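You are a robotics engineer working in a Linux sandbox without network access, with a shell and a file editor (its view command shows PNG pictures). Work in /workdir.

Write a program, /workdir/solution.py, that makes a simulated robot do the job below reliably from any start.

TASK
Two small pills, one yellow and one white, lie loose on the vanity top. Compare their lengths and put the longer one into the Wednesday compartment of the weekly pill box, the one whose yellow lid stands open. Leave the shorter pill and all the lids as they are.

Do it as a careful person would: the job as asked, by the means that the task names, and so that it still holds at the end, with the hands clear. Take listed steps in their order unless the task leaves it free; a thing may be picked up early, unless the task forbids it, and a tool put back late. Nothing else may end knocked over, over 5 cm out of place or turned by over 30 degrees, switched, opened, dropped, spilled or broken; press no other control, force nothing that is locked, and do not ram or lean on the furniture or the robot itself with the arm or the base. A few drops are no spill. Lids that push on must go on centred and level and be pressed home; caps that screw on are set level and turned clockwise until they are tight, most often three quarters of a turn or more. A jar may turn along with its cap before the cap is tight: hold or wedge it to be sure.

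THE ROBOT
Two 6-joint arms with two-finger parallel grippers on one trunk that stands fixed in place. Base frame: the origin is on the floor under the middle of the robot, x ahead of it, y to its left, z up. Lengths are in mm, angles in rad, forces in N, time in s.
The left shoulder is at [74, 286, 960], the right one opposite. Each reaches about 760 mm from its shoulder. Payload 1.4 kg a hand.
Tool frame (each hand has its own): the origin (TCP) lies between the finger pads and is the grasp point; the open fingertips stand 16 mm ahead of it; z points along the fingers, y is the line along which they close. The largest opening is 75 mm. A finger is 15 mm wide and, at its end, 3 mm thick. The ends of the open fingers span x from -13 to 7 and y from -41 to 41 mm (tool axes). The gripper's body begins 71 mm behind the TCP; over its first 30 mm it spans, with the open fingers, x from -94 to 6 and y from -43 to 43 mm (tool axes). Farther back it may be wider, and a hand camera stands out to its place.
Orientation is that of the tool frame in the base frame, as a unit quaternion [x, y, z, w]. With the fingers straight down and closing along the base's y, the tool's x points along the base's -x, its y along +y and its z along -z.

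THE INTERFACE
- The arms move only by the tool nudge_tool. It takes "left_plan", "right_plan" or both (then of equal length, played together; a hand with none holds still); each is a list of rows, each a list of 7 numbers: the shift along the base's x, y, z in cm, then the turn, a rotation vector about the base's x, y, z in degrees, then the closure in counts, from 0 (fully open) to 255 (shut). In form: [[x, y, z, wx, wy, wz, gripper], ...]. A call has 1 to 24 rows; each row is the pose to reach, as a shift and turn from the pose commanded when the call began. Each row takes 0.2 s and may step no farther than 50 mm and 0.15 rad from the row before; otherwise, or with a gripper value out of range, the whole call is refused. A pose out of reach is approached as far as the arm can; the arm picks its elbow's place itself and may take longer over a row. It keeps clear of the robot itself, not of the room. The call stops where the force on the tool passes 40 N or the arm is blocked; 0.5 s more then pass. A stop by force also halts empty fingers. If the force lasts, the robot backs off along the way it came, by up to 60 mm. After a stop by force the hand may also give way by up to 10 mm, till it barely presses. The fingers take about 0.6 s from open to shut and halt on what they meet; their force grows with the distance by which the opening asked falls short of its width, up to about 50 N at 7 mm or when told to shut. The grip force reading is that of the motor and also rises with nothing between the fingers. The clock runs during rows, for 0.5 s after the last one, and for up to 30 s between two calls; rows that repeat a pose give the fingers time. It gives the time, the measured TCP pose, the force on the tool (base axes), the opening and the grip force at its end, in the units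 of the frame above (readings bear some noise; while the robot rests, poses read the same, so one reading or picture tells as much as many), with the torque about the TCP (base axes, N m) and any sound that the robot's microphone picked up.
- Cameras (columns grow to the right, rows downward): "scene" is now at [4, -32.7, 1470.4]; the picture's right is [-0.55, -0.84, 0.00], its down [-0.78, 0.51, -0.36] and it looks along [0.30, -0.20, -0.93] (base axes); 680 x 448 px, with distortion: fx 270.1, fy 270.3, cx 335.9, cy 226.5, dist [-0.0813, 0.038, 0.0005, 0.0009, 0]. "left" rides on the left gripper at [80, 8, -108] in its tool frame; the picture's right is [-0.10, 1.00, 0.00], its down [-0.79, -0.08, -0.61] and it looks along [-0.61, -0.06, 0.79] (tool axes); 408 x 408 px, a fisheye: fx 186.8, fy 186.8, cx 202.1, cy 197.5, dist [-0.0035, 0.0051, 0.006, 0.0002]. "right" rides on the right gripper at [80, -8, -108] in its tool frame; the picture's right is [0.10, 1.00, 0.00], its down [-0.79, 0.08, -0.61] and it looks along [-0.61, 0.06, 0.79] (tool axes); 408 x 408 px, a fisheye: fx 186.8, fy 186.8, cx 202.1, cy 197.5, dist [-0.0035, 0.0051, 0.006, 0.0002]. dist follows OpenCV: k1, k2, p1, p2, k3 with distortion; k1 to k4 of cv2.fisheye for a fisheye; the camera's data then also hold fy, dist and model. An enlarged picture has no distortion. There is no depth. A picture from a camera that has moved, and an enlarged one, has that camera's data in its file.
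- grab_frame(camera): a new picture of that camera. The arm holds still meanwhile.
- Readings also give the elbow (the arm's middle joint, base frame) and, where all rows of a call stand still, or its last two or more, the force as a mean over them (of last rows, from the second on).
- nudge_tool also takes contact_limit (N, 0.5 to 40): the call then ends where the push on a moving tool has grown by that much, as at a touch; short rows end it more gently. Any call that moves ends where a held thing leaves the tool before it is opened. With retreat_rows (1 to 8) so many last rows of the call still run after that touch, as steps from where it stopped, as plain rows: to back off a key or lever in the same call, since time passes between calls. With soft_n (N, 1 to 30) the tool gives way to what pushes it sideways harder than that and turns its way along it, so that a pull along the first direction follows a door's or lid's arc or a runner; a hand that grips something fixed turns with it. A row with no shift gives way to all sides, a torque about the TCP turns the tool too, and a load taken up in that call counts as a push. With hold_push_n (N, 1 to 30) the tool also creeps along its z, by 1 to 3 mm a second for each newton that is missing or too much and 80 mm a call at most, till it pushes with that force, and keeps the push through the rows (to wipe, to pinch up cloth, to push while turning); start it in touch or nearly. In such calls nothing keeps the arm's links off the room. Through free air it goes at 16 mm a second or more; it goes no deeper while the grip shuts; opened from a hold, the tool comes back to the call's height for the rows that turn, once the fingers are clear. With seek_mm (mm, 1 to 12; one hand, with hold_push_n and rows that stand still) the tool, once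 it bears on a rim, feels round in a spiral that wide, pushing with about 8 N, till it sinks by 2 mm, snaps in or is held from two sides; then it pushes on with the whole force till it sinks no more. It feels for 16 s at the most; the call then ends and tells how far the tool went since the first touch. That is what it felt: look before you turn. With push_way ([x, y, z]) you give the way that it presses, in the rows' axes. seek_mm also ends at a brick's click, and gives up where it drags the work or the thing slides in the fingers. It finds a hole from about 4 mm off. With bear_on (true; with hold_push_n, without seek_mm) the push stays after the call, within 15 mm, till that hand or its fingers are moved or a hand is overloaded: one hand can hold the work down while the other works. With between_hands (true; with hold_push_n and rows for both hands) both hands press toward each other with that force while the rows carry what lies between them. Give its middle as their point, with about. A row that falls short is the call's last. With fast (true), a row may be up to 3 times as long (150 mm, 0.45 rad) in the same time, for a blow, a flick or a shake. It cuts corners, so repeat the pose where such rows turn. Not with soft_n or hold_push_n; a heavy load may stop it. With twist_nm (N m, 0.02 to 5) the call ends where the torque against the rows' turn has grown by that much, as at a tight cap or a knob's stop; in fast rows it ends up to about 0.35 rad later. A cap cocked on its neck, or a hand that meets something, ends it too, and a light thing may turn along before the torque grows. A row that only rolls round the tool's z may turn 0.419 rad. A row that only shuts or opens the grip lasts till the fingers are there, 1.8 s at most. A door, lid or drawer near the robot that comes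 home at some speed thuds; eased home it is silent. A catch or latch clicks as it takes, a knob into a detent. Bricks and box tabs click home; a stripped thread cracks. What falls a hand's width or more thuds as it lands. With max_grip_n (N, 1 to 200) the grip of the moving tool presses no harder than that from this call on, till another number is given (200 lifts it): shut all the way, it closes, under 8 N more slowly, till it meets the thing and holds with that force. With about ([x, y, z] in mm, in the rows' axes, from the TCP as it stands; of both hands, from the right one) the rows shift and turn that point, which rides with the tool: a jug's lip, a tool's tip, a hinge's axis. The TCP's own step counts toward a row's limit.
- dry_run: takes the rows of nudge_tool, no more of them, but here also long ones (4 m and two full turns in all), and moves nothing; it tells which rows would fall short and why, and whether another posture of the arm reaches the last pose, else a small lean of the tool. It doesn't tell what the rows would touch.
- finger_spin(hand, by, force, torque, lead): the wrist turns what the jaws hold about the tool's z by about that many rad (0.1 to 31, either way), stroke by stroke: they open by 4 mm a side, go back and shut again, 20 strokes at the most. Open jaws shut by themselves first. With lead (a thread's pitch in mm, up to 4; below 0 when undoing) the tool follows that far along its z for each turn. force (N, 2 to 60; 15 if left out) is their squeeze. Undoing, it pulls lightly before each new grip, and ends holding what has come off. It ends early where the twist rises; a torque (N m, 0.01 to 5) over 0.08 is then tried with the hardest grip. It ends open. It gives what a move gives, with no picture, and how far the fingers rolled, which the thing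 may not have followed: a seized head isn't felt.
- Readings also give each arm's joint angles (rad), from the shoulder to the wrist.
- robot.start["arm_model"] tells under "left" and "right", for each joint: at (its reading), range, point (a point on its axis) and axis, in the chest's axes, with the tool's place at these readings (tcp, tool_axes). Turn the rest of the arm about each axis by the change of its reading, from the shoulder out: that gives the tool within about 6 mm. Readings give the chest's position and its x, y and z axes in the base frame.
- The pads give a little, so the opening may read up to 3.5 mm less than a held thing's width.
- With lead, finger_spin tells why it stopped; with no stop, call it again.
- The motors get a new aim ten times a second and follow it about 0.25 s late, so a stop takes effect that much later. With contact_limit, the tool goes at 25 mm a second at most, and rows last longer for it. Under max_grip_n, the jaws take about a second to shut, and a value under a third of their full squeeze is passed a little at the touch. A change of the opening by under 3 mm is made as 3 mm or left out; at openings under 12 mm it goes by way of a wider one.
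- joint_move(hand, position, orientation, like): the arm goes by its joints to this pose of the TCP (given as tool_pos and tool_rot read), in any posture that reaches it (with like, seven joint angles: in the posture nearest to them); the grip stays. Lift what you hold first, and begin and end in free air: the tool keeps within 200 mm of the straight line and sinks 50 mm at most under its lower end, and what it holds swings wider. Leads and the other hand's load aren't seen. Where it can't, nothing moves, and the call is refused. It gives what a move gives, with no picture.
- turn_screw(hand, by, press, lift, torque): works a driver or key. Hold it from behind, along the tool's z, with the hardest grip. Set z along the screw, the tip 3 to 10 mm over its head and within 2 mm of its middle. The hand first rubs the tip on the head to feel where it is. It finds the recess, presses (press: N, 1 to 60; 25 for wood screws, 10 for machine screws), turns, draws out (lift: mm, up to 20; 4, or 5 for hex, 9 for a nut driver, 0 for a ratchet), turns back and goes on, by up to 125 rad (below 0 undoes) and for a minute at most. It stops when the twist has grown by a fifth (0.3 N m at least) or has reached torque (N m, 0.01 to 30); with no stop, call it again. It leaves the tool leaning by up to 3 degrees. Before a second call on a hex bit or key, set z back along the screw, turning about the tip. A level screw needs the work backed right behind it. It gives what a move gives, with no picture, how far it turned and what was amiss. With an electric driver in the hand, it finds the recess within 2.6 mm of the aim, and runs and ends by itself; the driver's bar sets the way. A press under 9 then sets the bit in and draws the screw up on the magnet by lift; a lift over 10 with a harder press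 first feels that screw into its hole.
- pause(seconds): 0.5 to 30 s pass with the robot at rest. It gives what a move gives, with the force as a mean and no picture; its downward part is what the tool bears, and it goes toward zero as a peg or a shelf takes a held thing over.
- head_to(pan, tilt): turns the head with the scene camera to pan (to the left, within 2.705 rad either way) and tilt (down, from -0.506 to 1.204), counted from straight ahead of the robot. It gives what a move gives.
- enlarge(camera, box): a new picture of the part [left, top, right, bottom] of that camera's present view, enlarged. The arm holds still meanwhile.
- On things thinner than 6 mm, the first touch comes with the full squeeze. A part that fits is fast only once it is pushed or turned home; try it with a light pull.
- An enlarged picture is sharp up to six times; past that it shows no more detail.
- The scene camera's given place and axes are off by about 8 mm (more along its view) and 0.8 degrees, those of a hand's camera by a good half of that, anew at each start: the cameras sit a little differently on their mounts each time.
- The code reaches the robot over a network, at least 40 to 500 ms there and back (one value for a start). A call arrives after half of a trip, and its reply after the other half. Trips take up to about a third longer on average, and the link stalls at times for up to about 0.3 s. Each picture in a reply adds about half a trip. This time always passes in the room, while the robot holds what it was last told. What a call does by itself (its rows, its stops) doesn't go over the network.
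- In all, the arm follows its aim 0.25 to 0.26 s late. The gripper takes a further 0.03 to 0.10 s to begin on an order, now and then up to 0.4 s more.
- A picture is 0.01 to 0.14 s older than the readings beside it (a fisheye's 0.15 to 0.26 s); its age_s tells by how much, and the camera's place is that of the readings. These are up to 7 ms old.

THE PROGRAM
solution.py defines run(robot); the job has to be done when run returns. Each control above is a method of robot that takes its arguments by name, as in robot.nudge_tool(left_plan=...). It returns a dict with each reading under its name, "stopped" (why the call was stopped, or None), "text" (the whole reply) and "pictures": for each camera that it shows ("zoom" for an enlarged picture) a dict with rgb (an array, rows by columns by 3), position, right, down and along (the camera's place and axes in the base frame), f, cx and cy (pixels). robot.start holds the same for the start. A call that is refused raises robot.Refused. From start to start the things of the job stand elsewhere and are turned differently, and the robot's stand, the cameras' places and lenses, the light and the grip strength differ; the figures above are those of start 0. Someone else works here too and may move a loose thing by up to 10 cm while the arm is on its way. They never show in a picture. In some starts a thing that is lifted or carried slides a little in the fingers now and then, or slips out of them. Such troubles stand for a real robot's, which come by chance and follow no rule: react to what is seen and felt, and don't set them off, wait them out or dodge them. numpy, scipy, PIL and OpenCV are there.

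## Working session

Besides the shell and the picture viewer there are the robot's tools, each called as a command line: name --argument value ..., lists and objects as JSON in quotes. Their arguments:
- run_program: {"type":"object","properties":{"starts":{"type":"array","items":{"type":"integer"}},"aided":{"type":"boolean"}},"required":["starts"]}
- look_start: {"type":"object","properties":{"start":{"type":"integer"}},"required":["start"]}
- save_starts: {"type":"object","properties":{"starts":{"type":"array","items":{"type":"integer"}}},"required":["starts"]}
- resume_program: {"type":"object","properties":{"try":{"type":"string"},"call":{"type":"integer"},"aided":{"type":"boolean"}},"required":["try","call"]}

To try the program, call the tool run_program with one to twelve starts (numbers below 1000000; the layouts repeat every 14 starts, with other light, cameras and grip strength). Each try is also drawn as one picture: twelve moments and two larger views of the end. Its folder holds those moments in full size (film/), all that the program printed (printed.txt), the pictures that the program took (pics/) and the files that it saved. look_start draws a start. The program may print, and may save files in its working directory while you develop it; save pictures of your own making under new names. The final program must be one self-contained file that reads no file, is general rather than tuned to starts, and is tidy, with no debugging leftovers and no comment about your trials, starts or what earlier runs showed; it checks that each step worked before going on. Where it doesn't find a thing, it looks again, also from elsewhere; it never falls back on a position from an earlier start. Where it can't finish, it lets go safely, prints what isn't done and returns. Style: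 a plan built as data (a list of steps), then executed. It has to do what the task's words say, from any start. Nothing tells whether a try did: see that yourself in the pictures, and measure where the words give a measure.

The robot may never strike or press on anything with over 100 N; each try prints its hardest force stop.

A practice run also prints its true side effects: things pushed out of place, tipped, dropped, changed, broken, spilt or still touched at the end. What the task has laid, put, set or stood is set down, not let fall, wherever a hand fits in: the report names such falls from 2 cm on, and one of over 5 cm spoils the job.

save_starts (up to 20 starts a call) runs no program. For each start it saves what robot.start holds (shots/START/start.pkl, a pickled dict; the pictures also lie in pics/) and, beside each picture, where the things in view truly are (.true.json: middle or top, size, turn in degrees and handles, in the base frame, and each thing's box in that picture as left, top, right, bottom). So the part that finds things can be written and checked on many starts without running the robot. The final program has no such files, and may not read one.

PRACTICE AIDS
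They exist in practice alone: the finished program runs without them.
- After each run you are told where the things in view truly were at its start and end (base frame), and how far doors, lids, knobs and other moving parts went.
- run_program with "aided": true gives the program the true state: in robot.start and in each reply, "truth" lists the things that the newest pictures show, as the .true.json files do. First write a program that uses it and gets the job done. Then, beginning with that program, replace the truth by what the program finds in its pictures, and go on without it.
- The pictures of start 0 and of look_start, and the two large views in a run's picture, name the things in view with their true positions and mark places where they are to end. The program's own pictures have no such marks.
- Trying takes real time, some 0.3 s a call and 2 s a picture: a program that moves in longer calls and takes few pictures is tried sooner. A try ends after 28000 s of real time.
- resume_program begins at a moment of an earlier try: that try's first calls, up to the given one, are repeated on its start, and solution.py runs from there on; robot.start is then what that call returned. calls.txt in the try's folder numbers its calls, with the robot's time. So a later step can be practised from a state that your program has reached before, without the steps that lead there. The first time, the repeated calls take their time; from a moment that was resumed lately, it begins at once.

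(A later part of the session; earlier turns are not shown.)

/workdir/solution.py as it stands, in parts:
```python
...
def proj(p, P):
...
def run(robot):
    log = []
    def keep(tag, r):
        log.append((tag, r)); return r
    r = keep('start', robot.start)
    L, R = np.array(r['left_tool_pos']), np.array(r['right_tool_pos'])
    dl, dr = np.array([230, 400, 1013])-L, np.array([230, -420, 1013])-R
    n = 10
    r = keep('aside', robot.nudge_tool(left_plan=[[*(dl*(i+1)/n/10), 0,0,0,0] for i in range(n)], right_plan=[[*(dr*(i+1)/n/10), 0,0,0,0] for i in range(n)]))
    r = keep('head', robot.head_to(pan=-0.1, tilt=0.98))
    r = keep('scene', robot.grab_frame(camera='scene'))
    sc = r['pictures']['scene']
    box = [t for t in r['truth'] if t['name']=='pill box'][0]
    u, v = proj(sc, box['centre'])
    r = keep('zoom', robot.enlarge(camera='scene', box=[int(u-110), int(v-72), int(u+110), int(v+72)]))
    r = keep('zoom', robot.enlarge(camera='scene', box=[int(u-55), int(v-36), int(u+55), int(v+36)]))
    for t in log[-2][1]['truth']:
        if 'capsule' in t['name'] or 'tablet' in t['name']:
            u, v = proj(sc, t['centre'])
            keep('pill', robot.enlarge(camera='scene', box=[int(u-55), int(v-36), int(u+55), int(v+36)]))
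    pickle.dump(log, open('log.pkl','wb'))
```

run_program --starts '[0,1,2,3,4,5,6]' --aided true

```text
start 0: the program crashed; ended at 4 s after 3 calls; force stops 0; side effects: none; picture: runs/003_start0/film.png
truly, at the start (base frame, mm): Wednesday well top [461.0, -40.0, 802.0], turned -46.0 degrees; Monday lid middle [424.0, -4.0, 824.0], turned to -0.0 degrees (shut 0.0, open 125.0); Tuesday lid middle [442.0, -22.0, 824.0], turned to -0.0 degrees (shut 0.0, open 125.0); Wednesday lid middle [485.0, -18.0, 842.0], turned to 120.0 degrees (shut 0.0, open 125.0); Thursday lid middle [479.0, -60.0, 824.0], turned to -0.0 degrees (shut 0.0, open 125.0); pill box middle [479.0, -59.0, 811.0], turned -46.0 degrees; Friday lid middle [497.0, -78.0, 824.0], turned to -0.0 degrees (shut 0.0, open 125.0); Saturday lid middle [515.0, -97.0, 824.0], turned to -0.0 degrees (shut 0.0, open 125.0); Sunday lid middle [533.0, -116.0, 824.0], turned to -0.0 degrees (shut 0.0, open 125.0); nail brush middle [672.0, -361.0, 817.0], turned -86.0 degrees
truly, at the end (base frame, mm): Wednesday well top [461.0, -40.0, 802.0], turned -46.0 degrees
truly, parts that move: Monday lid turns from 0 (shut) to 125 (open) degrees: -0 at the start, -0 to -0 on the way, -0 at the end; Tuesday lid turns from 0 (shut) to 125 (open) degrees: -0 at the start, -0 to -0 on the way, -0 at the end; Wednesday lid turns from 0 (shut) to 125 (open) degrees: 120 at the start, 120 to 120 on the way, 120 at the end; Thursday lid turns from 0 (shut) to 125 (open) degrees: -0 at the start, -0 to -0 on the way, -0 at the end; Friday lid turns from 0 (shut) to 125 (open) degrees: -0 at the start, -0 to -0 on the way, -0 at the end; Saturday lid turns from 0 (shut) to 125 (open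) degrees: -0 at the start, -0 to -0 on the way, -0 at the end; Sunday lid turns from 0 (shut) to 125 (open) degrees: -0 at the start, -0 to -0 on the way, -0 at the end
Traceback (most recent call last):
  File "solution.py", line 29, in run
    box = [t for t in r['truth'] if t['name']=='pill box'][0]
          ~~~~~~~~~~~~~~~~~~~~~~~~~~~~~~~~~~~~~~~~~~~~~~~~^^^
IndexError: list index out of range

start 1: the program crashed; ended at 5 s after 3 calls; force stops 0; side effects: none; picture: runs/003_start1/film.png
truly, at the start (base frame, mm): Wednesday well top [438.0, -4.0, 802.0], turned 33.0 degrees; Monday lid middle [395.0, -33.0, 824.0], turned to -0.0 degrees (shut 0.0, open 125.0); Wednesday lid middle [420.0, 24.0, 842.0], turned to 120.0 degrees (shut 0.0, open 125.0); Tuesday lid middle [417.0, -19.0, 824.0], turned to -0.0 degrees (shut 0.0, open 125.0); Thursday lid middle [460.0, 10.0, 824.0], turned to -0.0 degrees (shut 0.0, open 125.0); pill box middle [460.0, 10.0, 811.0], turned 33.0 degrees; Friday lid middle [482.0, 24.0, 824.0], turned to -0.0 degrees (shut 0.0, open 125.0); Saturday lid middle [504.0, 38.0, 824.0], turned to -0.0 degrees (shut 0.0, open 125.0); Sunday lid middle [526.0, 52.0, 824.0], turned to -0.0 degrees (shut 0.0, open 125.0); nail brush middle [686.0, -237.0, 817.0], turned -78.0 degrees; sponge middle [670.0, 13.0, 816.0]
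truly, at the end (base frame, mm): Wednesday well top [438.0, -4.0, 802.0], turned 33.0 degrees
truly, parts that move: Monday lid turns from 0 (shut) to 125 (open) degrees: -0 at the start, -0 to -0 on the way, -0 at the end; Wednesday lid turns from 0 (shut) to 125 (open) degrees: 120 at the start, 120 to 120 on the way, 120 at the end; Tuesday lid turns from 0 (shut) to 125 (open) degrees: -0 at the start, -0 to -0 on the way, -0 at the end; Thursday lid turns from 0 (shut) to 125 (open) degrees: -0 at the start, -0 to -0 on the way, -0 at the end; Friday lid turns from 0 (shut) to 125 (open) degrees: -0 at the start, -0 to -0 on the way, -0 at the end; Saturday lid turns from 0 (shut) to 125 (open) degrees: -0 at the start, -0 to -0 on the way, -0 at the end; Sunday lid turns from 0 (shut) to 125 (open) degrees: -0 at the start, -0 to -0 on the way, -0 at the end
Traceback (most recent call last):
  File "solution.py", line 29, in run
    box = [t for t in r['truth'] if t['name']=='pill box'][0]
          ~~~~~~~~~~~~~~~~~~~~~~~~~~~~~~~~~~~~~~~~~~~~~~~~^^^
IndexError: list index out of range

start 2: the program crashed; ended at 4 s after 3 calls; force stops 0; side effects: none; picture: runs/003_start2/film.png
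truly, at the start (base frame, mm): Wednesday well top [441.0, -31.0, 802.0], turned 0.0 degrees; Monday lid middle [389.0, -32.0, 824.0], turned to -0.0 degrees (shut 0.0, open 125.0); Wednesday lid middle [441.0, 2.0, 842.0], turned to 120.0 degrees (shut 0.0, open 125.0); Tuesday lid middle [415.0, -32.0, 824.0], turned to -0.0 degrees (shut 0.0, open 125.0); Thursday lid middle [467.0, -31.0, 824.0], turned to -0.0 degrees (shut 0.0, open 125.0); pill box middle [467.0, -30.0, 811.0], turned 0.0 degrees; Friday lid middle [493.0, -31.0, 824.0], turned to -0.0 degrees (shut 0.0, open 125.0); Saturday lid middle [519.0, -31.0, 824.0], turned to -0.0 degrees (shut 0.0, open 125.0); Sunday lid middle [545.0, -31.0, 824.0], turned to -0.0 degrees (shut 0.0, open 125.0); nail brush middle [617.0, -303.0, 817.0], turned -86.0 degrees; toothbrush middle [673.0, -222.0, 808.0], turned 1.0 degrees; toothbrush middle [676.0, -182.0, 808.0], turned -12.0 degrees; dental drawer middle [509.0, -385.0, 650.0], slid to 0.0 (shut 0.0, open 380.0); sponge middle [636.0, -53.0, 816.0]; comb middle [653.0, -491.0, 802.0], turned -1.0 degrees
truly, at the end (base frame, mm): Wednesday well top [441.0, -31.0, 802.0], turned 0.0 degrees; nail brush middle [617.0, -303.0, 817.0], turned -86.0 degrees
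truly, parts that move: Monday lid turns from 0 (shut) to 125 (open) degrees: -0 at the start, -0 to -0 on the way, -0 at the end; Wednesday lid turns from 0 (shut) to 125 (open) degrees: 120 at the start, 120 to 120 on the way, 120 at the end; Tuesday lid turns from 0 (shut) to 125 (open) degrees: -0 at the start, -0 to -0 on the way, -0 at the end; Thursday lid turns from 0 (shut) to 125 (open) degrees: -0 at the start, -0 to -0 on the way, -0 at the end; Friday lid turns from 0 (shut) to 125 (open) degrees: -0 at the start, -0 to -0 on the way, -0 at the end; Saturday lid turns from 0 (shut) to 125 (open) degrees: -0 at the start, -0 to -0 on the way, -0 at the end; Sunday lid turns from 0 (shut) to 125 (open) degrees: -0 at the start, -0 to -0 on the way, -0 at the end; dental drawer slides from 0 (shut) to 380 (open) mm: 0 at the start, 0 to 0 on the way, 0 at the end
Traceback (most recent call last):
  File "solution.py", line 29, in run
    box = [t for t in r['truth'] if t['name']=='pill box'][0]
          ~~~~~~~~~~~~~~~~~~~~~~~~~~~~~~~~~~~~~~~~~~~~~~~~^^^
IndexError: list index out of range

start 3: the program ran to its end; ended at 6 s after 7 calls; force stops 0; side effects: none; picture: runs/003_start3/film.png
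truly, at the start (base frame, mm): Wednesday well top [536.0, -164.0, 802.0], turned -99.0 degrees; Sunday lid middle [520.0, -266.0, 824.0], turned to -0.0 degrees (shut 0.0, open 125.0); Saturday lid middle [523.0, -241.0, 824.0], turned to -0.0 degrees (shut 0.0, open 125.0); Friday lid middle [527.0, -215.0, 824.0], turned to -0.0 degrees (shut 0.0, open 125.0); Thursday lid middle [531.0, -189.0, 824.0], turned to -0.0 degrees (shut 0.0, open 125.0); pill box middle [532.0, -190.0, 811.0], turned -99.0 degrees; Tuesday lid middle [539.0, -138.0, 824.0], turned to -0.0 degrees (shut 0.0, open 125.0); Wednesday lid middle [568.0, -169.0, 842.0], turned to 120.0 degrees (shut 0.0, open 125.0); Monday lid middle [543.0, -112.0, 824.0], turned to -0.0 degrees (shut 0.0, open 125.0); nail brush middle [678.0, -304.0, 817.0], turned -85.0 degrees
truly, at the end (base frame, mm): fish oil capsule middle [464.0, -136.0, 803.0], turned 57.0 degrees; Wednesday well top [536.0, -164.0, 802.0], turned -99.0 degrees; Sunday lid middle [520.0, -266.0, 824.0], turned to -0.0 degrees (shut 0.0, open 125.0); Saturday lid middle [523.0, -241.0, 824.0], turned to -0.0 degrees (shut 0.0, open 125.0); Friday lid middle [527.0, -215.0, 824.0], turned to -0.0 degrees (shut 0.0, open 125.0); Thursday lid middle [531.0, -189.0, 824.0], turned to -0.0 degrees (shut 0.0, open 125.0); pill box middle [532.0, -190.0, 811.0], turned -99.0 degrees; vitamin tablet middle [466.0, -123.0, 802.0], turned -93.0 degrees; Wednesday lid middle [568.0, -169.0, 842.0], turned to 120.0 degrees (shut 0.0, open 125.0)
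truly, parts that move: Sunday lid turns from 0 (shut) to 125 (open) degrees: -0 at the start, -0 to -0 on the way, -0 at the end; Saturday lid turns from 0 (shut) to 125 (open) degrees: -0 at the start, -0 to -0 on the way, -0 at the end; Friday lid turns from 0 (shut) to 125 (open) degrees: -0 at the start, -0 to -0 on the way, -0 at the end; Thursday lid turns from 0 (shut) to 125 (open) degrees: -0 at the start, -0 to -0 on the way, -0 at the end; Tuesday lid turns from 0 (shut) to 125 (open) degrees: -0 at the start, -0 to -0 on the way, -0 at the end; Wednesday lid turns from 0 (shut) to 125 (open) degrees: 120 at the start, 120 to 120 on the way, 120 at the end; Monday lid turns from 0 (shut) to 125 (open) degrees: -0 at the start, -0 to -0 on the way, -0 at the end

start 4: the program ran to its end; ended at 5 s after 7 calls; force stops 0; side effects: none; picture: runs/003_start4/film.png
truly, at the start (base frame, mm): Wednesday well top [450.0, -106.0, 802.0], turned 78.0 degrees; Monday lid middle [440.0, -157.0, 824.0], turned to -0.0 degrees (shut 0.0, open 125.0); Wednesday lid middle [418.0, -99.0, 842.0], turned to 120.0 degrees (shut 0.0, open 125.0); Tuesday lid middle [445.0, -132.0, 824.0], turned to -0.0 degrees (shut 0.0, open 125.0); Thursday lid middle [456.0, -81.0, 824.0], turned to -0.0 degrees (shut 0.0, open 125.0); pill box middle [455.0, -81.0, 811.0], turned 78.0 degrees; Friday lid middle [462.0, -56.0, 824.0], turned to -0.0 degrees (shut 0.0, open 125.0); Saturday lid middle [467.0, -30.0, 824.0], turned to -0.0 degrees (shut 0.0, open 125.0); Sunday lid middle [473.0, -5.0, 824.0], turned to -0.0 degrees (shut 0.0, open 125.0); nail brush middle [581.0, -380.0, 817.0], turned -89.0 degrees; sponge middle [610.0, -132.0,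 816.0]; toothbrush middle [641.0, -302.0, 808.0], turned -2.0 degrees; toothbrush middle [645.0, -262.0, 808.0], turned -15.0 degrees; dental drawer middle [469.0, -458.0, 650.0], slid to 0.0 (shut 0.0, open 380.0)
truly, at the end (base frame, mm): fish oil capsule middle [378.0, -198.0, 803.0], turned 152.0 degrees; Wednesday well top [450.0, -106.0, 802.0], turned 78.0 degrees; vitamin tablet middle [382.0, -186.0, 802.0], turned -97.0 degrees; Monday lid middle [440.0, -157.0, 824.0], turned to -0.0 degrees (shut 0.0, open 125.0); Tuesday lid middle [445.0, -132.0, 824.0], turned to -0.0 degrees (shut 0.0, open 125.0); nail brush middle [581.0, -380.0, 817.0], turned -89.0 degrees; Wednesday lid middle [418.0, -99.0, 842.0], turned to 120.0 degrees (shut 0.0, open 125.0); dental drawer middle [469.0, -458.0, 650.0], slid to 0.0 (shut 0.0, open 380.0); Thursday lid middle [456.0, -81.0, 824.0], turned to -0.0 degrees (shut 0.0, open 125.0); pill box middle [455.0, -81.0, 811.0], turned 78.0 degrees
truly, parts that move: Monday lid turns from 0 (shut) to 125 (open) degrees: -0 at the start, -0 to -0 on the way, -0 at the end; Wednesday lid turns from 0 (shut) to 125 (open) degrees: 120 at the start, 120 to 120 on the way, 120 at the end; Tuesday lid turns from 0 (shut) to 125 (open) degrees: -0 at the start, -0 to -0 on the way, -0 at the end; Thursday lid turns from 0 (shut) to 125 (open) degrees: -0 at the start, -0 to -0 on the way, -0 at the end; Friday lid turns from 0 (shut) to 125 (open) degrees: -0 at the start, -0 to -0 on the way, -0 at the end; Saturday lid turns from 0 (shut) to 125 (open) degrees: -0 at the start, -0 to -0 on the way, -0 at the end; Sunday lid turns from 0 (shut) to 125 (open) degrees: -0 at the start, -0 to -0 on the way, -0 at the end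; dental drawer slides from 0 (shut) to 380 (open) mm: 0 at the start, 0 to 0 on the way, 0 at the end

start 5: the program crashed; ended at 4 s after 3 calls; force stops 0; side effects: none; picture: runs/003_start5/film.png
truly, at the start (base frame, mm): Wednesday well top [490.0, -5.0, 802.0], turned 1.0 degrees; Monday lid middle [438.0, -7.0, 824.0], turned to -0.0 degrees (shut 0.0, open 125.0); Wednesday lid middle [489.0, 28.0, 842.0], turned to 120.0 degrees (shut 0.0, open 125.0); Tuesday lid middle [464.0, -6.0, 824.0], turned to -0.0 degrees (shut 0.0, open 125.0); Thursday lid middle [516.0, -5.0, 824.0], turned to -0.0 degrees (shut 0.0, open 125.0); pill box middle [516.0, -4.0, 811.0], turned 1.0 degrees; Friday lid middle [542.0, -4.0, 824.0], turned to -0.0 degrees (shut 0.0, open 125.0); Saturday lid middle [568.0, -4.0, 824.0], turned to -0.0 degrees (shut 0.0, open 125.0); Sunday lid middle [594.0, -3.0, 824.0], turned to -0.0 degrees (shut 0.0, open 125.0); sponge middle [681.0, -42.0, 816.0]
truly, at the end (base frame, mm): Wednesday well top [490.0, -5.0, 802.0], turned 1.0 degrees
truly, parts that move: Monday lid turns from 0 (shut) to 125 (open) degrees: -0 at the start, -0 to -0 on the way, -0 at the end; Wednesday lid turns from 0 (shut) to 125 (open) degrees: 120 at the start, 120 to 120 on the way, 120 at the end; Tuesday lid turns from 0 (shut) to 125 (open) degrees: -0 at the start, -0 to -0 on the way, -0 at the end; Thursday lid turns from 0 (shut) to 125 (open) degrees: -0 at the start, -0 to -0 on the way, -0 at the end; Friday lid turns from 0 (shut) to 125 (open) degrees: -0 at the start, -0 to -0 on the way, -0 at the end; Saturday lid turns from 0 (shut) to 125 (open) degrees: -0 at the start, -0 to -0 on the way,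 -0 at the end; Sunday lid turns from 0 (shut) to 125 (open) degrees: -0 at the start, -0 to -0 on the way, -0 at the end
Traceback (most recent call last):
  File "solution.py", line 29, in run
    box = [t for t in r['truth'] if t['name']=='pill box'][0]
          ~~~~~~~~~~~~~~~~~~~~~~~~~~~~~~~~~~~~~~~~~~~~~~~~^^^
IndexError: list index out of range

start 6: the program crashed; ended at 4 s after 3 calls; force stops 0; side effects: none; picture: runs/003_start6/film.png
truly, at the start (base frame, mm): Wednesday well top [473.0, -1.0, 802.0], turned 73.0 degrees; Wednesday lid middle [442.0, 8.0, 842.0], turned to 120.0 degrees (shut 0.0, open 125.0); Thursday lid middle [482.0, 23.0, 824.0], turned to -0.0 degrees (shut 0.0, open 125.0); Tuesday lid middle [467.0, -26.0, 824.0], turned to -0.0 degrees (shut 0.0, open 125.0); Friday lid middle [490.0, 48.0, 824.0], turned to -0.0 degrees (shut 0.0, open 125.0); Monday lid middle [459.0, -51.0, 824.0], turned to -0.0 degrees (shut 0.0, open 125.0); Saturday lid middle [497.0, 73.0, 824.0], turned to -0.0 degrees (shut 0.0, open 125.0); pill box middle [481.0, 23.0, 811.0], turned 73.0 degrees; Sunday lid middle [505.0, 98.0, 824.0], turned to -0.0 degrees (shut 0.0, open 125.0); nail brush middle [623.0, -284.0, 817.0], turned -81.0 degrees; toothbrush middle [671.0, -198.0, 808.0], turned 6.0 degrees; sponge middle [617.0, -34.0, 816.0]; toothbrush middle [670.0, -158.0, 808.0], turned -7.0 degrees; grooming drawer middle [511.0, 113.0, 650.0], slid to 0.0 (shut 0.0, open 380.0); dental drawer middle [524.0, -377.0, 650.0], slid to 0.0 (shut 0.0, open 380.0)
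truly, at the end (base frame, mm): Wednesday well top [473.0, -1.0, 802.0], turned 73.0 degrees; Sunday lid middle [505.0, 98.0, 824.0], turned to -0.0 degrees (shut 0.0, open 125.0)
truly, parts that move: Wednesday lid turns from 0 (shut) to 125 (open) degrees: 120 at the start, 120 to 120 on the way, 120 at the end; Thursday lid turns from 0 (shut) to 125 (open) degrees: -0 at the start, -0 to -0 on the way, -0 at the end; Tuesday lid turns from 0 (shut) to 125 (open) degrees: -0 at the start, -0 to -0 on the way, -0 at the end; Friday lid turns from 0 (shut) to 125 (open) degrees: -0 at the start, -0 to -0 on the way, -0 at the end; Monday lid turns from 0 (shut) to 125 (open) degrees: -0 at the start, -0 to -0 on the way, -0 at the end; Saturday lid turns from 0 (shut) to 125 (open) degrees: -0 at the start, -0 to -0 on the way, -0 at the end; Sunday lid turns from 0 (shut) to 125 (open) degrees: -0 at the start, -0 to -0 on the way, -0 at the end; grooming drawer slides from 0 (shut) to 380 (open) mm: 0 at the start, 0 to 0 on the way, 0 at the end
Traceback (most recent call last):
  File "solution.py", line 29, in run
    box = [t for t in r['truth'] if t['name']=='pill box'][0]
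          ~~~~~~~~~~~~~~~~~~~~~~~~~~~~~~~~~~~~~~~~~~~~~~~~^^^
IndexError: list index out of range
```

run_program --starts '[7,8,9,10,11,12,13]' --aided true

```text
start 7: the program crashed; ended at 5 s after 3 calls; force stops 0; side effects: none; picture: runs/004_start7/film.png
truly, at the start (base frame, mm): Wednesday well top [600.0, -31.0, 802.0], turned 115.0 degrees; Wednesday lid middle [570.0, -45.0, 842.0], turned to 120.0 degrees (shut 0.0, open 125.0); Sunday lid middle [557.0, 64.0, 824.0], turned to -0.0 degrees (shut 0.0, open 125.0); Saturday lid middle [568.0, 40.0, 824.0], turned to -0.0 degrees (shut 0.0, open 125.0); Friday lid middle [579.0, 17.0, 824.0], turned to -0.0 degrees (shut 0.0, open 125.0); Thursday lid middle [590.0, -7.0, 824.0], turned to -0.0 degrees (shut 0.0, open 125.0); pill box middle [589.0, -7.0, 811.0], turned 115.0 degrees; Tuesday lid middle [612.0, -54.0, 824.0], turned to -0.0 degrees (shut 0.0, open 125.0); Monday lid middle [623.0, -78.0, 824.0], turned to -0.0 degrees (shut 0.0, open 125.0); sponge middle [698.0, 108.0, 816.0]; grooming drawer middle [579.0, 245.0, 650.0], slid to 0.0 (shut 0.0, open 380.0)
truly, at the end (base frame, mm): Wednesday well top [600.0, -31.0, 802.0], turned 115.0 degrees
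truly, parts that move: Wednesday lid turns from 0 (shut) to 125 (open) degrees: 120 at the start, 120 to 120 on the way, 120 at the end; Sunday lid turns from 0 (shut) to 125 (open) degrees: -0 at the start, -0 to -0 on the way, -0 at the end; Saturday lid turns from 0 (shut) to 125 (open) degrees: -0 at the start, -0 to -0 on the way, -0 at the end; Friday lid turns from 0 (shut) to 125 (open) degrees: -0 at the start, -0 to -0 on the way, -0 at the end; Thursday lid turns from 0 (shut) to 125 (open) degrees: -0 at the start, -0 to -0 on the way, -0 at the end; Tuesday lid turns from 0 (shut) to 125 (open) degrees: -0 at the start, -0 to -0 on the way, -0 at the end; Monday lid turns from 0 (shut) to 125 (open) degrees: -0 at the start, -0 to -0 on the way, -0 at the end; grooming drawer slides from 0 (shut) to 380 (open) mm: 0 at the start, 0 to 0 on the way, 0 at the end
Traceback (most recent call last):
  File "solution.py", line 29, in run
    box = [t for t in r['truth'] if t['name']=='pill box'][0]
          ~~~~~~~~~~~~~~~~~~~~~~~~~~~~~~~~~~~~~~~~~~~~~~~~^^^
IndexError: list index out of range

start 8: the program ran to its end; ended at 5 s after 7 calls; force stops 0; side effects: none; picture: runs/004_start8/film.png
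truly, at the start (base frame, mm): fish oil capsule middle [387.0, -9.0, 803.0], turned 33.0 degrees; Wednesday well top [485.0, -89.0, 802.0], turned -98.0 degrees; Sunday lid middle [469.0, -192.0, 824.0], turned to -0.0 degrees (shut 0.0, open 125.0); Saturday lid middle [473.0, -166.0, 824.0], turned to -0.0 degrees (shut 0.0, open 125.0); Friday lid middle [476.0, -140.0, 824.0], turned to -0.0 degrees (shut 0.0, open 125.0); Thursday lid middle [480.0, -115.0, 824.0], turned to -0.0 degrees (shut 0.0, open 125.0); pill box middle [481.0, -115.0, 811.0], turned -98.0 degrees; Tuesday lid middle [487.0, -63.0, 824.0], turned to -0.0 degrees (shut 0.0, open 125.0); Wednesday lid middle [517.0, -94.0, 842.0], turned to 120.0 degrees (shut 0.0, open 125.0); Monday lid middle [491.0, -37.0, 824.0], turned to -0.0 degrees (shut 0.0, open 125.0); nail brush middle [640.0, -253.0, 817.0], turned -79.0 degrees; sponge middle [626.0, -3.0, 816.0]; toothbrush middle [685.0, -165.0, 808.0], turned 8.0 degrees; toothbrush middle [683.0, -125.0, 808.0], turned -5.0 degrees
truly, at the end (base frame, mm): fish oil capsule middle [387.0, -9.0, 803.0], turned 33.0 degrees; Wednesday well top [485.0, -89.0, 802.0], turned -98.0 degrees; Sunday lid middle [469.0, -192.0, 824.0], turned to -0.0 degrees (shut 0.0, open 125.0); Saturday lid middle [473.0, -166.0, 824.0], turned to -0.0 degrees (shut 0.0, open 125.0); Friday lid middle [476.0, -140.0, 824.0], turned to -0.0 degrees (shut 0.0, open 125.0); vitamin tablet middle [411.0, -96.0, 802.0], turned -87.0 degrees; Thursday lid middle [480.0, -115.0, 824.0], turned to -0.0 degrees (shut 0.0, open 125.0); pill box middle [481.0, -115.0, 811.0], turned -98.0 degrees
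truly, parts that move: Sunday lid turns from 0 (shut) to 125 (open) degrees: -0 at the start, -0 to -0 on the way, -0 at the end; Saturday lid turns from 0 (shut) to 125 (open) degrees: -0 at the start, -0 to -0 on the way, -0 at the end; Friday lid turns from 0 (shut) to 125 (open) degrees: -0 at the start, -0 to -0 on the way, -0 at the end; Thursday lid turns from 0 (shut) to 125 (open) degrees: -0 at the start, -0 to -0 on the way, -0 at the end; Tuesday lid turns from 0 (shut) to 125 (open) degrees: -0 at the start, -0 to -0 on the way, -0 at the end; Wednesday lid turns from 0 (shut) to 125 (open) degrees: 120 at the start, 120 to 120 on the way, 120 at the end; Monday lid turns from 0 (shut) to 125 (open) degrees: -0 at the start, -0 to -0 on the way, -0 at the end

start 9: the program crashed; ended at 4 s after 3 calls; force stops 0; side effects: none; picture: runs/004_start9/film.png
truly, at the start (base frame, mm): Wednesday well top [499.0, 6.0, 802.0], turned 176.0 degrees; Sunday lid middle [395.0, 13.0, 824.0], turned to -0.0 degrees (shut 0.0, open 125.0); Saturday lid middle [421.0, 12.0, 824.0], turned to -0.0 degrees (shut 0.0, open 125.0); Friday lid middle [447.0, 10.0, 824.0], turned to -0.0 degrees (shut 0.0, open 125.0); Thursday lid middle [473.0, 8.0, 824.0], turned to -0.0 degrees (shut 0.0, open 125.0); Wednesday lid middle [496.0, -27.0, 842.0], turned to 120.0 degrees (shut 0.0, open 125.0); pill box middle [473.0, 7.0, 811.0], turned 176.0 degrees; Tuesday lid middle [525.0, 5.0, 824.0], turned to -0.0 degrees (shut 0.0, open 125.0); Monday lid middle [550.0, 3.0, 824.0], turned to -0.0 degrees (shut 0.0, open 125.0); sponge middle [666.0, -24.0, 816.0]; nail brush middle [674.0, -274.0, 817.0], turned -80.0 degrees
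truly, at the end (base frame, mm): Wednesday well top [499.0, 6.0, 802.0], turned 176.0 degrees
truly, parts that move: Sunday lid turns from 0 (shut) to 125 (open) degrees: -0 at the start, -0 to -0 on the way, -0 at the end; Saturday lid turns from 0 (shut) to 125 (open) degrees: -0 at the start, -0 to -0 on the way, -0 at the end; Friday lid turns from 0 (shut) to 125 (open) degrees: -0 at the start, -0 to -0 on the way, -0 at the end; Thursday lid turns from 0 (shut) to 125 (open) degrees: -0 at the start, -0 to -0 on the way, -0 at the end; Wednesday lid turns from 0 (shut) to 125 (open) degrees: 120 at the start, 120 to 120 on the way, 120 at the end; Tuesday lid turns from 0 (shut) to 125 (open) degrees: -0 at the start, -0 to -0 on the way, -0 at the end; Monday lid turns from 0 (shut) to 125 (open) degrees: -0 at the start, -0 to -0 on the way, -0 at the end
Traceback (most recent call last):
  File "solution.py", line 29, in run
    box = [t for t in r['truth'] if t['name']=='pill box'][0]
          ~~~~~~~~~~~~~~~~~~~~~~~~~~~~~~~~~~~~~~~~~~~~~~~~^^^
IndexError: list index out of range

start 10: the program ran to its end; ended at 5 s after 7 calls; force stops 0; side effects: none; picture: runs/004_start10/film.png
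truly, at the start (base frame, mm): Wednesday well top [412.0, -50.0, 802.0], turned 179.0 degrees; Sunday lid middle [308.0, -46.0, 824.0], turned to -0.0 degrees (shut 0.0, open 125.0); Saturday lid middle [334.0, -47.0, 824.0], turned to -0.0 degrees (shut 0.0, open 125.0); Friday lid middle [360.0, -48.0, 824.0], turned to -0.0 degrees (shut 0.0, open 125.0); Wednesday lid middle [411.0, -82.0, 842.0], turned to 120.0 degrees (shut 0.0, open 125.0); Thursday lid middle [386.0, -48.0, 824.0], turned to -0.0 degrees (shut 0.0, open 125.0); pill box middle [386.0, -49.0, 811.0], turned 179.0 degrees; Tuesday lid middle [438.0, -50.0, 824.0], turned to -0.0 degrees (shut 0.0, open 125.0); Monday lid middle [464.0, -50.0, 824.0], turned to -0.0 degrees (shut 0.0, open 125.0); nail brush middle [604.0, -283.0, 817.0], turned -86.0 degrees; sponge middle [623.0, -34.0, 816.0]; toothbrush middle [661.0, -202.0, 808.0], turned 1.0 degrees; toothbrush middle [663.0, -162.0, 808.0], turned -12.0 degrees
truly, at the end (base frame, mm): fish oil capsule middle [303.0, -100.0, 803.0], turned -134.0 degrees; Wednesday well top [412.0, -50.0, 802.0], turned 179.0 degrees; Wednesday lid middle [411.0, -82.0, 842.0], turned to 120.0 degrees (shut 0.0, open 125.0); vitamin tablet middle [398.0, -97.0, 802.0], turned -94.0 degrees; Sunday lid middle [308.0, -46.0, 824.0], turned to -0.0 degrees (shut 0.0, open 125.0); Saturday lid middle [334.0, -47.0, 824.0], turned to -0.0 degrees (shut 0.0, open 125.0); Friday lid middle [360.0, -48.0, 824.0], turned to -0.0 degrees (shut 0.0, open 125.0); Thursday lid middle [386.0, -48.0, 824.0], turned to -0.0 degrees (shut 0.0, open 125.0); nail brush middle [604.0, -283.0, 817.0], turned -86.0 degrees; pill box middle [386.0, -49.0, 811.0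], turned 179.0 degrees
truly, parts that move: Sunday lid turns from 0 (shut) to 125 (open) degrees: -0 at the start, -0 to -0 on the way, -0 at the end; Saturday lid turns from 0 (shut) to 125 (open) degrees: -0 at the start, -0 to -0 on the way, -0 at the end; Friday lid turns from 0 (shut) to 125 (open) degrees: -0 at the start, -0 to -0 on the way, -0 at the end; Wednesday lid turns from 0 (shut) to 125 (open) degrees: 120 at the start, 120 to 120 on the way, 120 at the end; Thursday lid turns from 0 (shut) to 125 (open) degrees: -0 at the start, -0 to -0 on the way, -0 at the end; Tuesday lid turns from 0 (shut) to 125 (open) degrees: -0 at the start, -0 to -0 on the way, -0 at the end; Monday lid turns from 0 (shut) to 125 (open) degrees: -0 at the start, -0 to -0 on the way, -0 at the end

start 11: the program crashed; ended at 4 s after 3 calls; force stops 0; side effects: none; picture: runs/004_start11/film.png
truly, at the start (base frame, mm): Wednesday well top [498.0, -131.0, 802.0], turned 105.0 degrees; Wednesday lid middle [466.0, -139.0, 842.0], turned to 120.0 degrees (shut 0.0, open 125.0); Monday lid middle [512.0, -181.0, 824.0], turned to -0.0 degrees (shut 0.0, open 125.0); Tuesday lid middle [505.0, -156.0, 824.0], turned to -0.0 degrees (shut 0.0, open 125.0); Thursday lid middle [492.0, -106.0, 824.0], turned to -0.0 degrees (shut 0.0, open 125.0); pill box middle [491.0, -106.0, 811.0], turned 105.0 degrees; Friday lid middle [485.0, -81.0, 824.0], turned to -0.0 degrees (shut 0.0, open 125.0); Saturday lid middle [479.0, -55.0, 824.0], turned to -0.0 degrees (shut 0.0, open 125.0); Sunday lid middle [472.0, -30.0, 824.0], turned to -0.0 degrees (shut 0.0, open 125.0); nail brush middle [610.0, -345.0, 817.0], turned -88.0 degrees; toothbrush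 middle [668.0, -265.0, 808.0], turned -1.0 degrees; toothbrush middle [673.0, -226.0, 808.0], turned -14.0 degrees; sponge middle [636.0, -96.0, 816.0]; dental drawer middle [499.0, -423.0, 650.0], slid to 0.0 (shut 0.0, open 380.0)
truly, at the end (base frame, mm): Wednesday well top [498.0, -131.0, 802.0], turned 105.0 degrees; Wednesday lid middle [466.0, -139.0, 842.0], turned to 120.0 degrees (shut 0.0, open 125.0); Monday lid middle [512.0, -181.0, 824.0], turned to -0.0 degrees (shut 0.0, open 125.0); Tuesday lid middle [505.0, -156.0, 824.0], turned to -0.0 degrees (shut 0.0, open 125.0); nail brush middle [610.0, -345.0, 817.0], turned -88.0 degrees; Thursday lid middle [492.0, -106.0, 824.0], turned to -0.0 degrees (shut 0.0, open 125.0)
truly, parts that move: Wednesday lid turns from 0 (shut) to 125 (open) degrees: 120 at the start, 120 to 120 on the way, 120 at the end; Monday lid turns from 0 (shut) to 125 (open) degrees: -0 at the start, -0 to -0 on the way, -0 at the end; Tuesday lid turns from 0 (shut) to 125 (open) degrees: -0 at the start, -0 to -0 on the way, -0 at the end; Thursday lid turns from 0 (shut) to 125 (open) degrees: -0 at the start, -0 to -0 on the way, -0 at the end; Friday lid turns from 0 (shut) to 125 (open) degrees: -0 at the start, -0 to -0 on the way, -0 at the end; Saturday lid turns from 0 (shut) to 125 (open) degrees: -0 at the start, -0 to -0 on the way, -0 at the end; Sunday lid turns from 0 (shut) to 125 (open) degrees: -0 at the start, -0 to -0 on the way, -0 at the end; dental drawer slides from 0 (shut) to 380 (open) mm: 0 at the start, 0 to 0 on the way, 0 at the end
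Traceback (most recent call last):
  File "solution.py", line 29, in run
    box = [t for t in r['truth'] if t['name']=='pill box'][0]
          ~~~~~~~~~~~~~~~~~~~~~~~~~~~~~~~~~~~~~~~~~~~~~~~~^^^
IndexError: list index out of range

start 12: the program crashed; ended at 5 s after 3 calls; force stops 0; side effects: none; picture: runs/004_start12/film.png
truly, at the start (base frame, mm): Wednesday well top [445.0, 46.0, 802.0], turned -92.0 degrees; Tuesday lid middle [445.0, 72.0, 824.0], turned to -0.0 degrees (shut 0.0, open 125.0); Monday lid middle [446.0, 98.0, 824.0], turned to -0.0 degrees (shut 0.0, open 125.0); Thursday lid middle [443.0, 20.0, 824.0], turned to -0.0 degrees (shut 0.0, open 125.0); Friday lid middle [443.0, -6.0, 824.0], turned to -0.0 degrees (shut 0.0, open 125.0); Wednesday lid middle [478.0, 45.0, 842.0], turned to 120.0 degrees (shut 0.0, open 125.0); pill box middle [444.0, 20.0, 811.0], turned -92.0 degrees; Sunday lid middle [441.0, -58.0, 824.0], turned to -0.0 degrees (shut 0.0, open 125.0); Saturday lid middle [442.0, -32.0, 824.0], turned to -0.0 degrees (shut 0.0, open 125.0); sponge middle [652.0, 17.0, 816.0]; nail brush middle [677.0, -231.0, 817.0], turned -76.0 degrees
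truly, at the end (base frame, mm): Wednesday well top [445.0, 46.0, 802.0], turned -92.0 degrees; Monday lid middle [446.0, 98.0, 824.0], turned to -0.0 degrees (shut 0.0, open 125.0); Tuesday lid middle [445.0, 72.0, 824.0], turned to -0.0 degrees (shut 0.0, open 125.0)
truly, parts that move: Tuesday lid turns from 0 (shut) to 125 (open) degrees: -0 at the start, -0 to -0 on the way, -0 at the end; Monday lid turns from 0 (shut) to 125 (open) degrees: -0 at the start, -0 to -0 on the way, -0 at the end; Thursday lid turns from 0 (shut) to 125 (open) degrees: -0 at the start, -0 to -0 on the way, -0 at the end; Friday lid turns from 0 (shut) to 125 (open) degrees: -0 at the start, -0 to -0 on the way, -0 at the end; Wednesday lid turns from 0 (shut) to 125 (open) degrees: 120 at the start, 120 to 120 on the way, 120 at the end; Sunday lid turns from 0 (shut) to 125 (open) degrees: -0 at the start, -0 to -0 on the way, -0 at the end; Saturday lid turns from 0 (shut) to 125 (open) degrees: -0 at the start, -0 to -0 on the way, -0 at the end
Traceback (most recent call last):
  File "solution.py", line 29, in run
    box = [t for t in r['truth'] if t['name']=='pill box'][0]
          ~~~~~~~~~~~~~~~~~~~~~~~~~~~~~~~~~~~~~~~~~~~~~~~~^^^
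IndexError: list index out of range

start 13: the program crashed; ended at 5 s after 3 calls; force stops 0; side effects: none; picture: runs/004_start13/film.png
truly, at the start (base frame, mm): Wednesday well top [511.0, 56.0, 802.0], turned -97.0 degrees; Sunday lid middle [497.0, -47.0, 824.0], turned to -0.0 degrees (shut 0.0, open 125.0); Monday lid middle [517.0, 108.0, 824.0], turned to -0.0 degrees (shut 0.0, open 125.0); Saturday lid middle [501.0, -21.0, 824.0], turned to -0.0 degrees (shut 0.0, open 125.0); Tuesday lid middle [514.0, 82.0, 824.0], turned to -0.0 degrees (shut 0.0, open 125.0); Friday lid middle [504.0, 5.0, 824.0], turned to -0.0 degrees (shut 0.0, open 125.0); Thursday lid middle [507.0, 30.0, 824.0], turned to -0.0 degrees (shut 0.0, open 125.0); Wednesday lid middle [544.0, 52.0, 842.0], turned to 120.0 degrees (shut 0.0, open 125.0); pill box middle [508.0, 30.0, 811.0], turned -97.0 degrees
truly, at the end (base frame, mm): Wednesday well top [511.0, 56.0, 802.0], turned -97.0 degrees
truly, parts that move: Sunday lid turns from 0 (shut) to 125 (open) degrees: -0 at the start, -0 to -0 on the way, -0 at the end; Monday lid turns from 0 (shut) to 125 (open) degrees: -0 at the start, -0 to -0 on the way, -0 at the end; Saturday lid turns from 0 (shut) to 125 (open) degrees: -0 at the start, -0 to -0 on the way, -0 at the end; Tuesday lid turns from 0 (shut) to 125 (open) degrees: -0 at the start, -0 to -0 on the way, -0 at the end; Friday lid turns from 0 (shut) to 125 (open) degrees: -0 at the start, -0 to -0 on the way, -0 at the end; Thursday lid turns from 0 (shut) to 125 (open) degrees: -0 at the start, -0 to -0 on the way, -0 at the end; Wednesday lid turns from 0 (shut) to 125 (open) degrees: 120 at the start, 120 to 120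 on the way, 120 at the end
Traceback (most recent call last):
  File "solution.py", line 29, in run
    box = [t for t in r['truth'] if t['name']=='pill box'][0]
          ~~~~~~~~~~~~~~~~~~~~~~~~~~~~~~~~~~~~~~~~~~~~~~~~^^^
IndexError: list index out of range
```

```bash
cd /workdir; python3 -c "
from PIL import Image
import glob
W=Image.new('RGB',(680*2,449*4))
for i,d in enumerate(['003_start3','003_start4','004_start8','004_start10']):
    W.paste(Image.open(f'runs/{d}/pics/004_zoom.png'),(0,449*i))
    W.paste(Image.open(f'runs/{d}/pics/006_zoom.png'),(680,449*i))
W.save('pics/a.png')
"
```

```text
(no output)
```

View /workdir/pics/a.png

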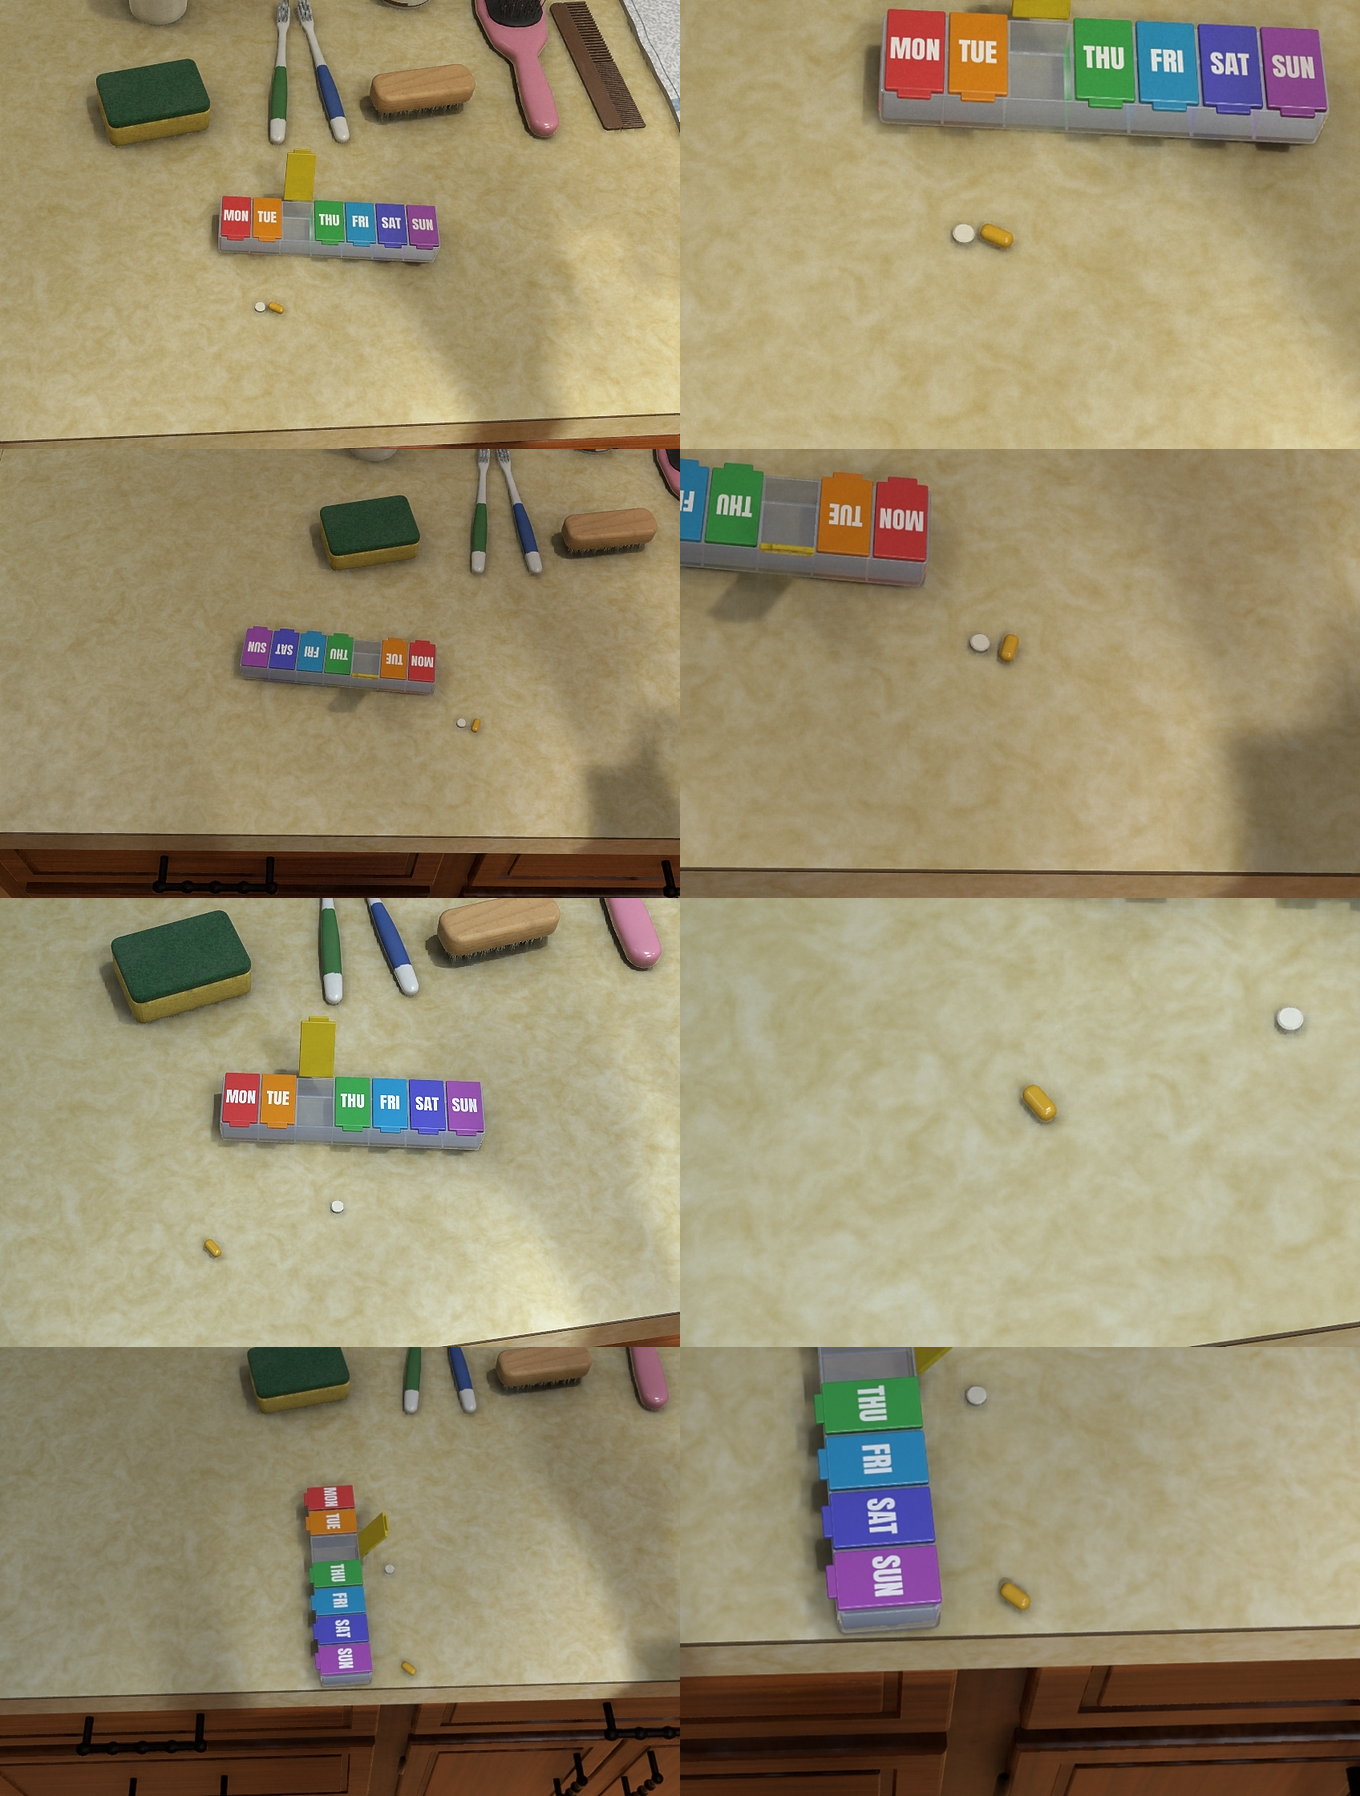

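```bash
cd /workdir; python3 - <<'EOF'
s=open('solution.py').read()
s=s.replace("box = [t for t in r['truth'] if t['name']=='pill box'][0]","box = [t for t in robot.start['truth'] if t['name']=='pill box'][0]")
s=s.replace("""    for t in log[-2][1]['truth']:
        if 'capsule' in t['name'] or 'tablet' in t['name']:
            u, v = proj(sc, t['centre'])
            keep('pill', robot.enlarge(camera='scene', box=[int(u-55), int(v-36), int(u+55), int(v+36)]))
""","""    for du, dv in [(-50,-25),(50,-25),(-50,35),(50,35)]:
        keep('tile', robot.enlarge(camera='scene', box=[int(u+du-55), int(v+dv-36), int(u+du+55), int(v+dv+36)]))
""")
open('solution.py','w').write(s)
EOF
```

```text
(no output)
```

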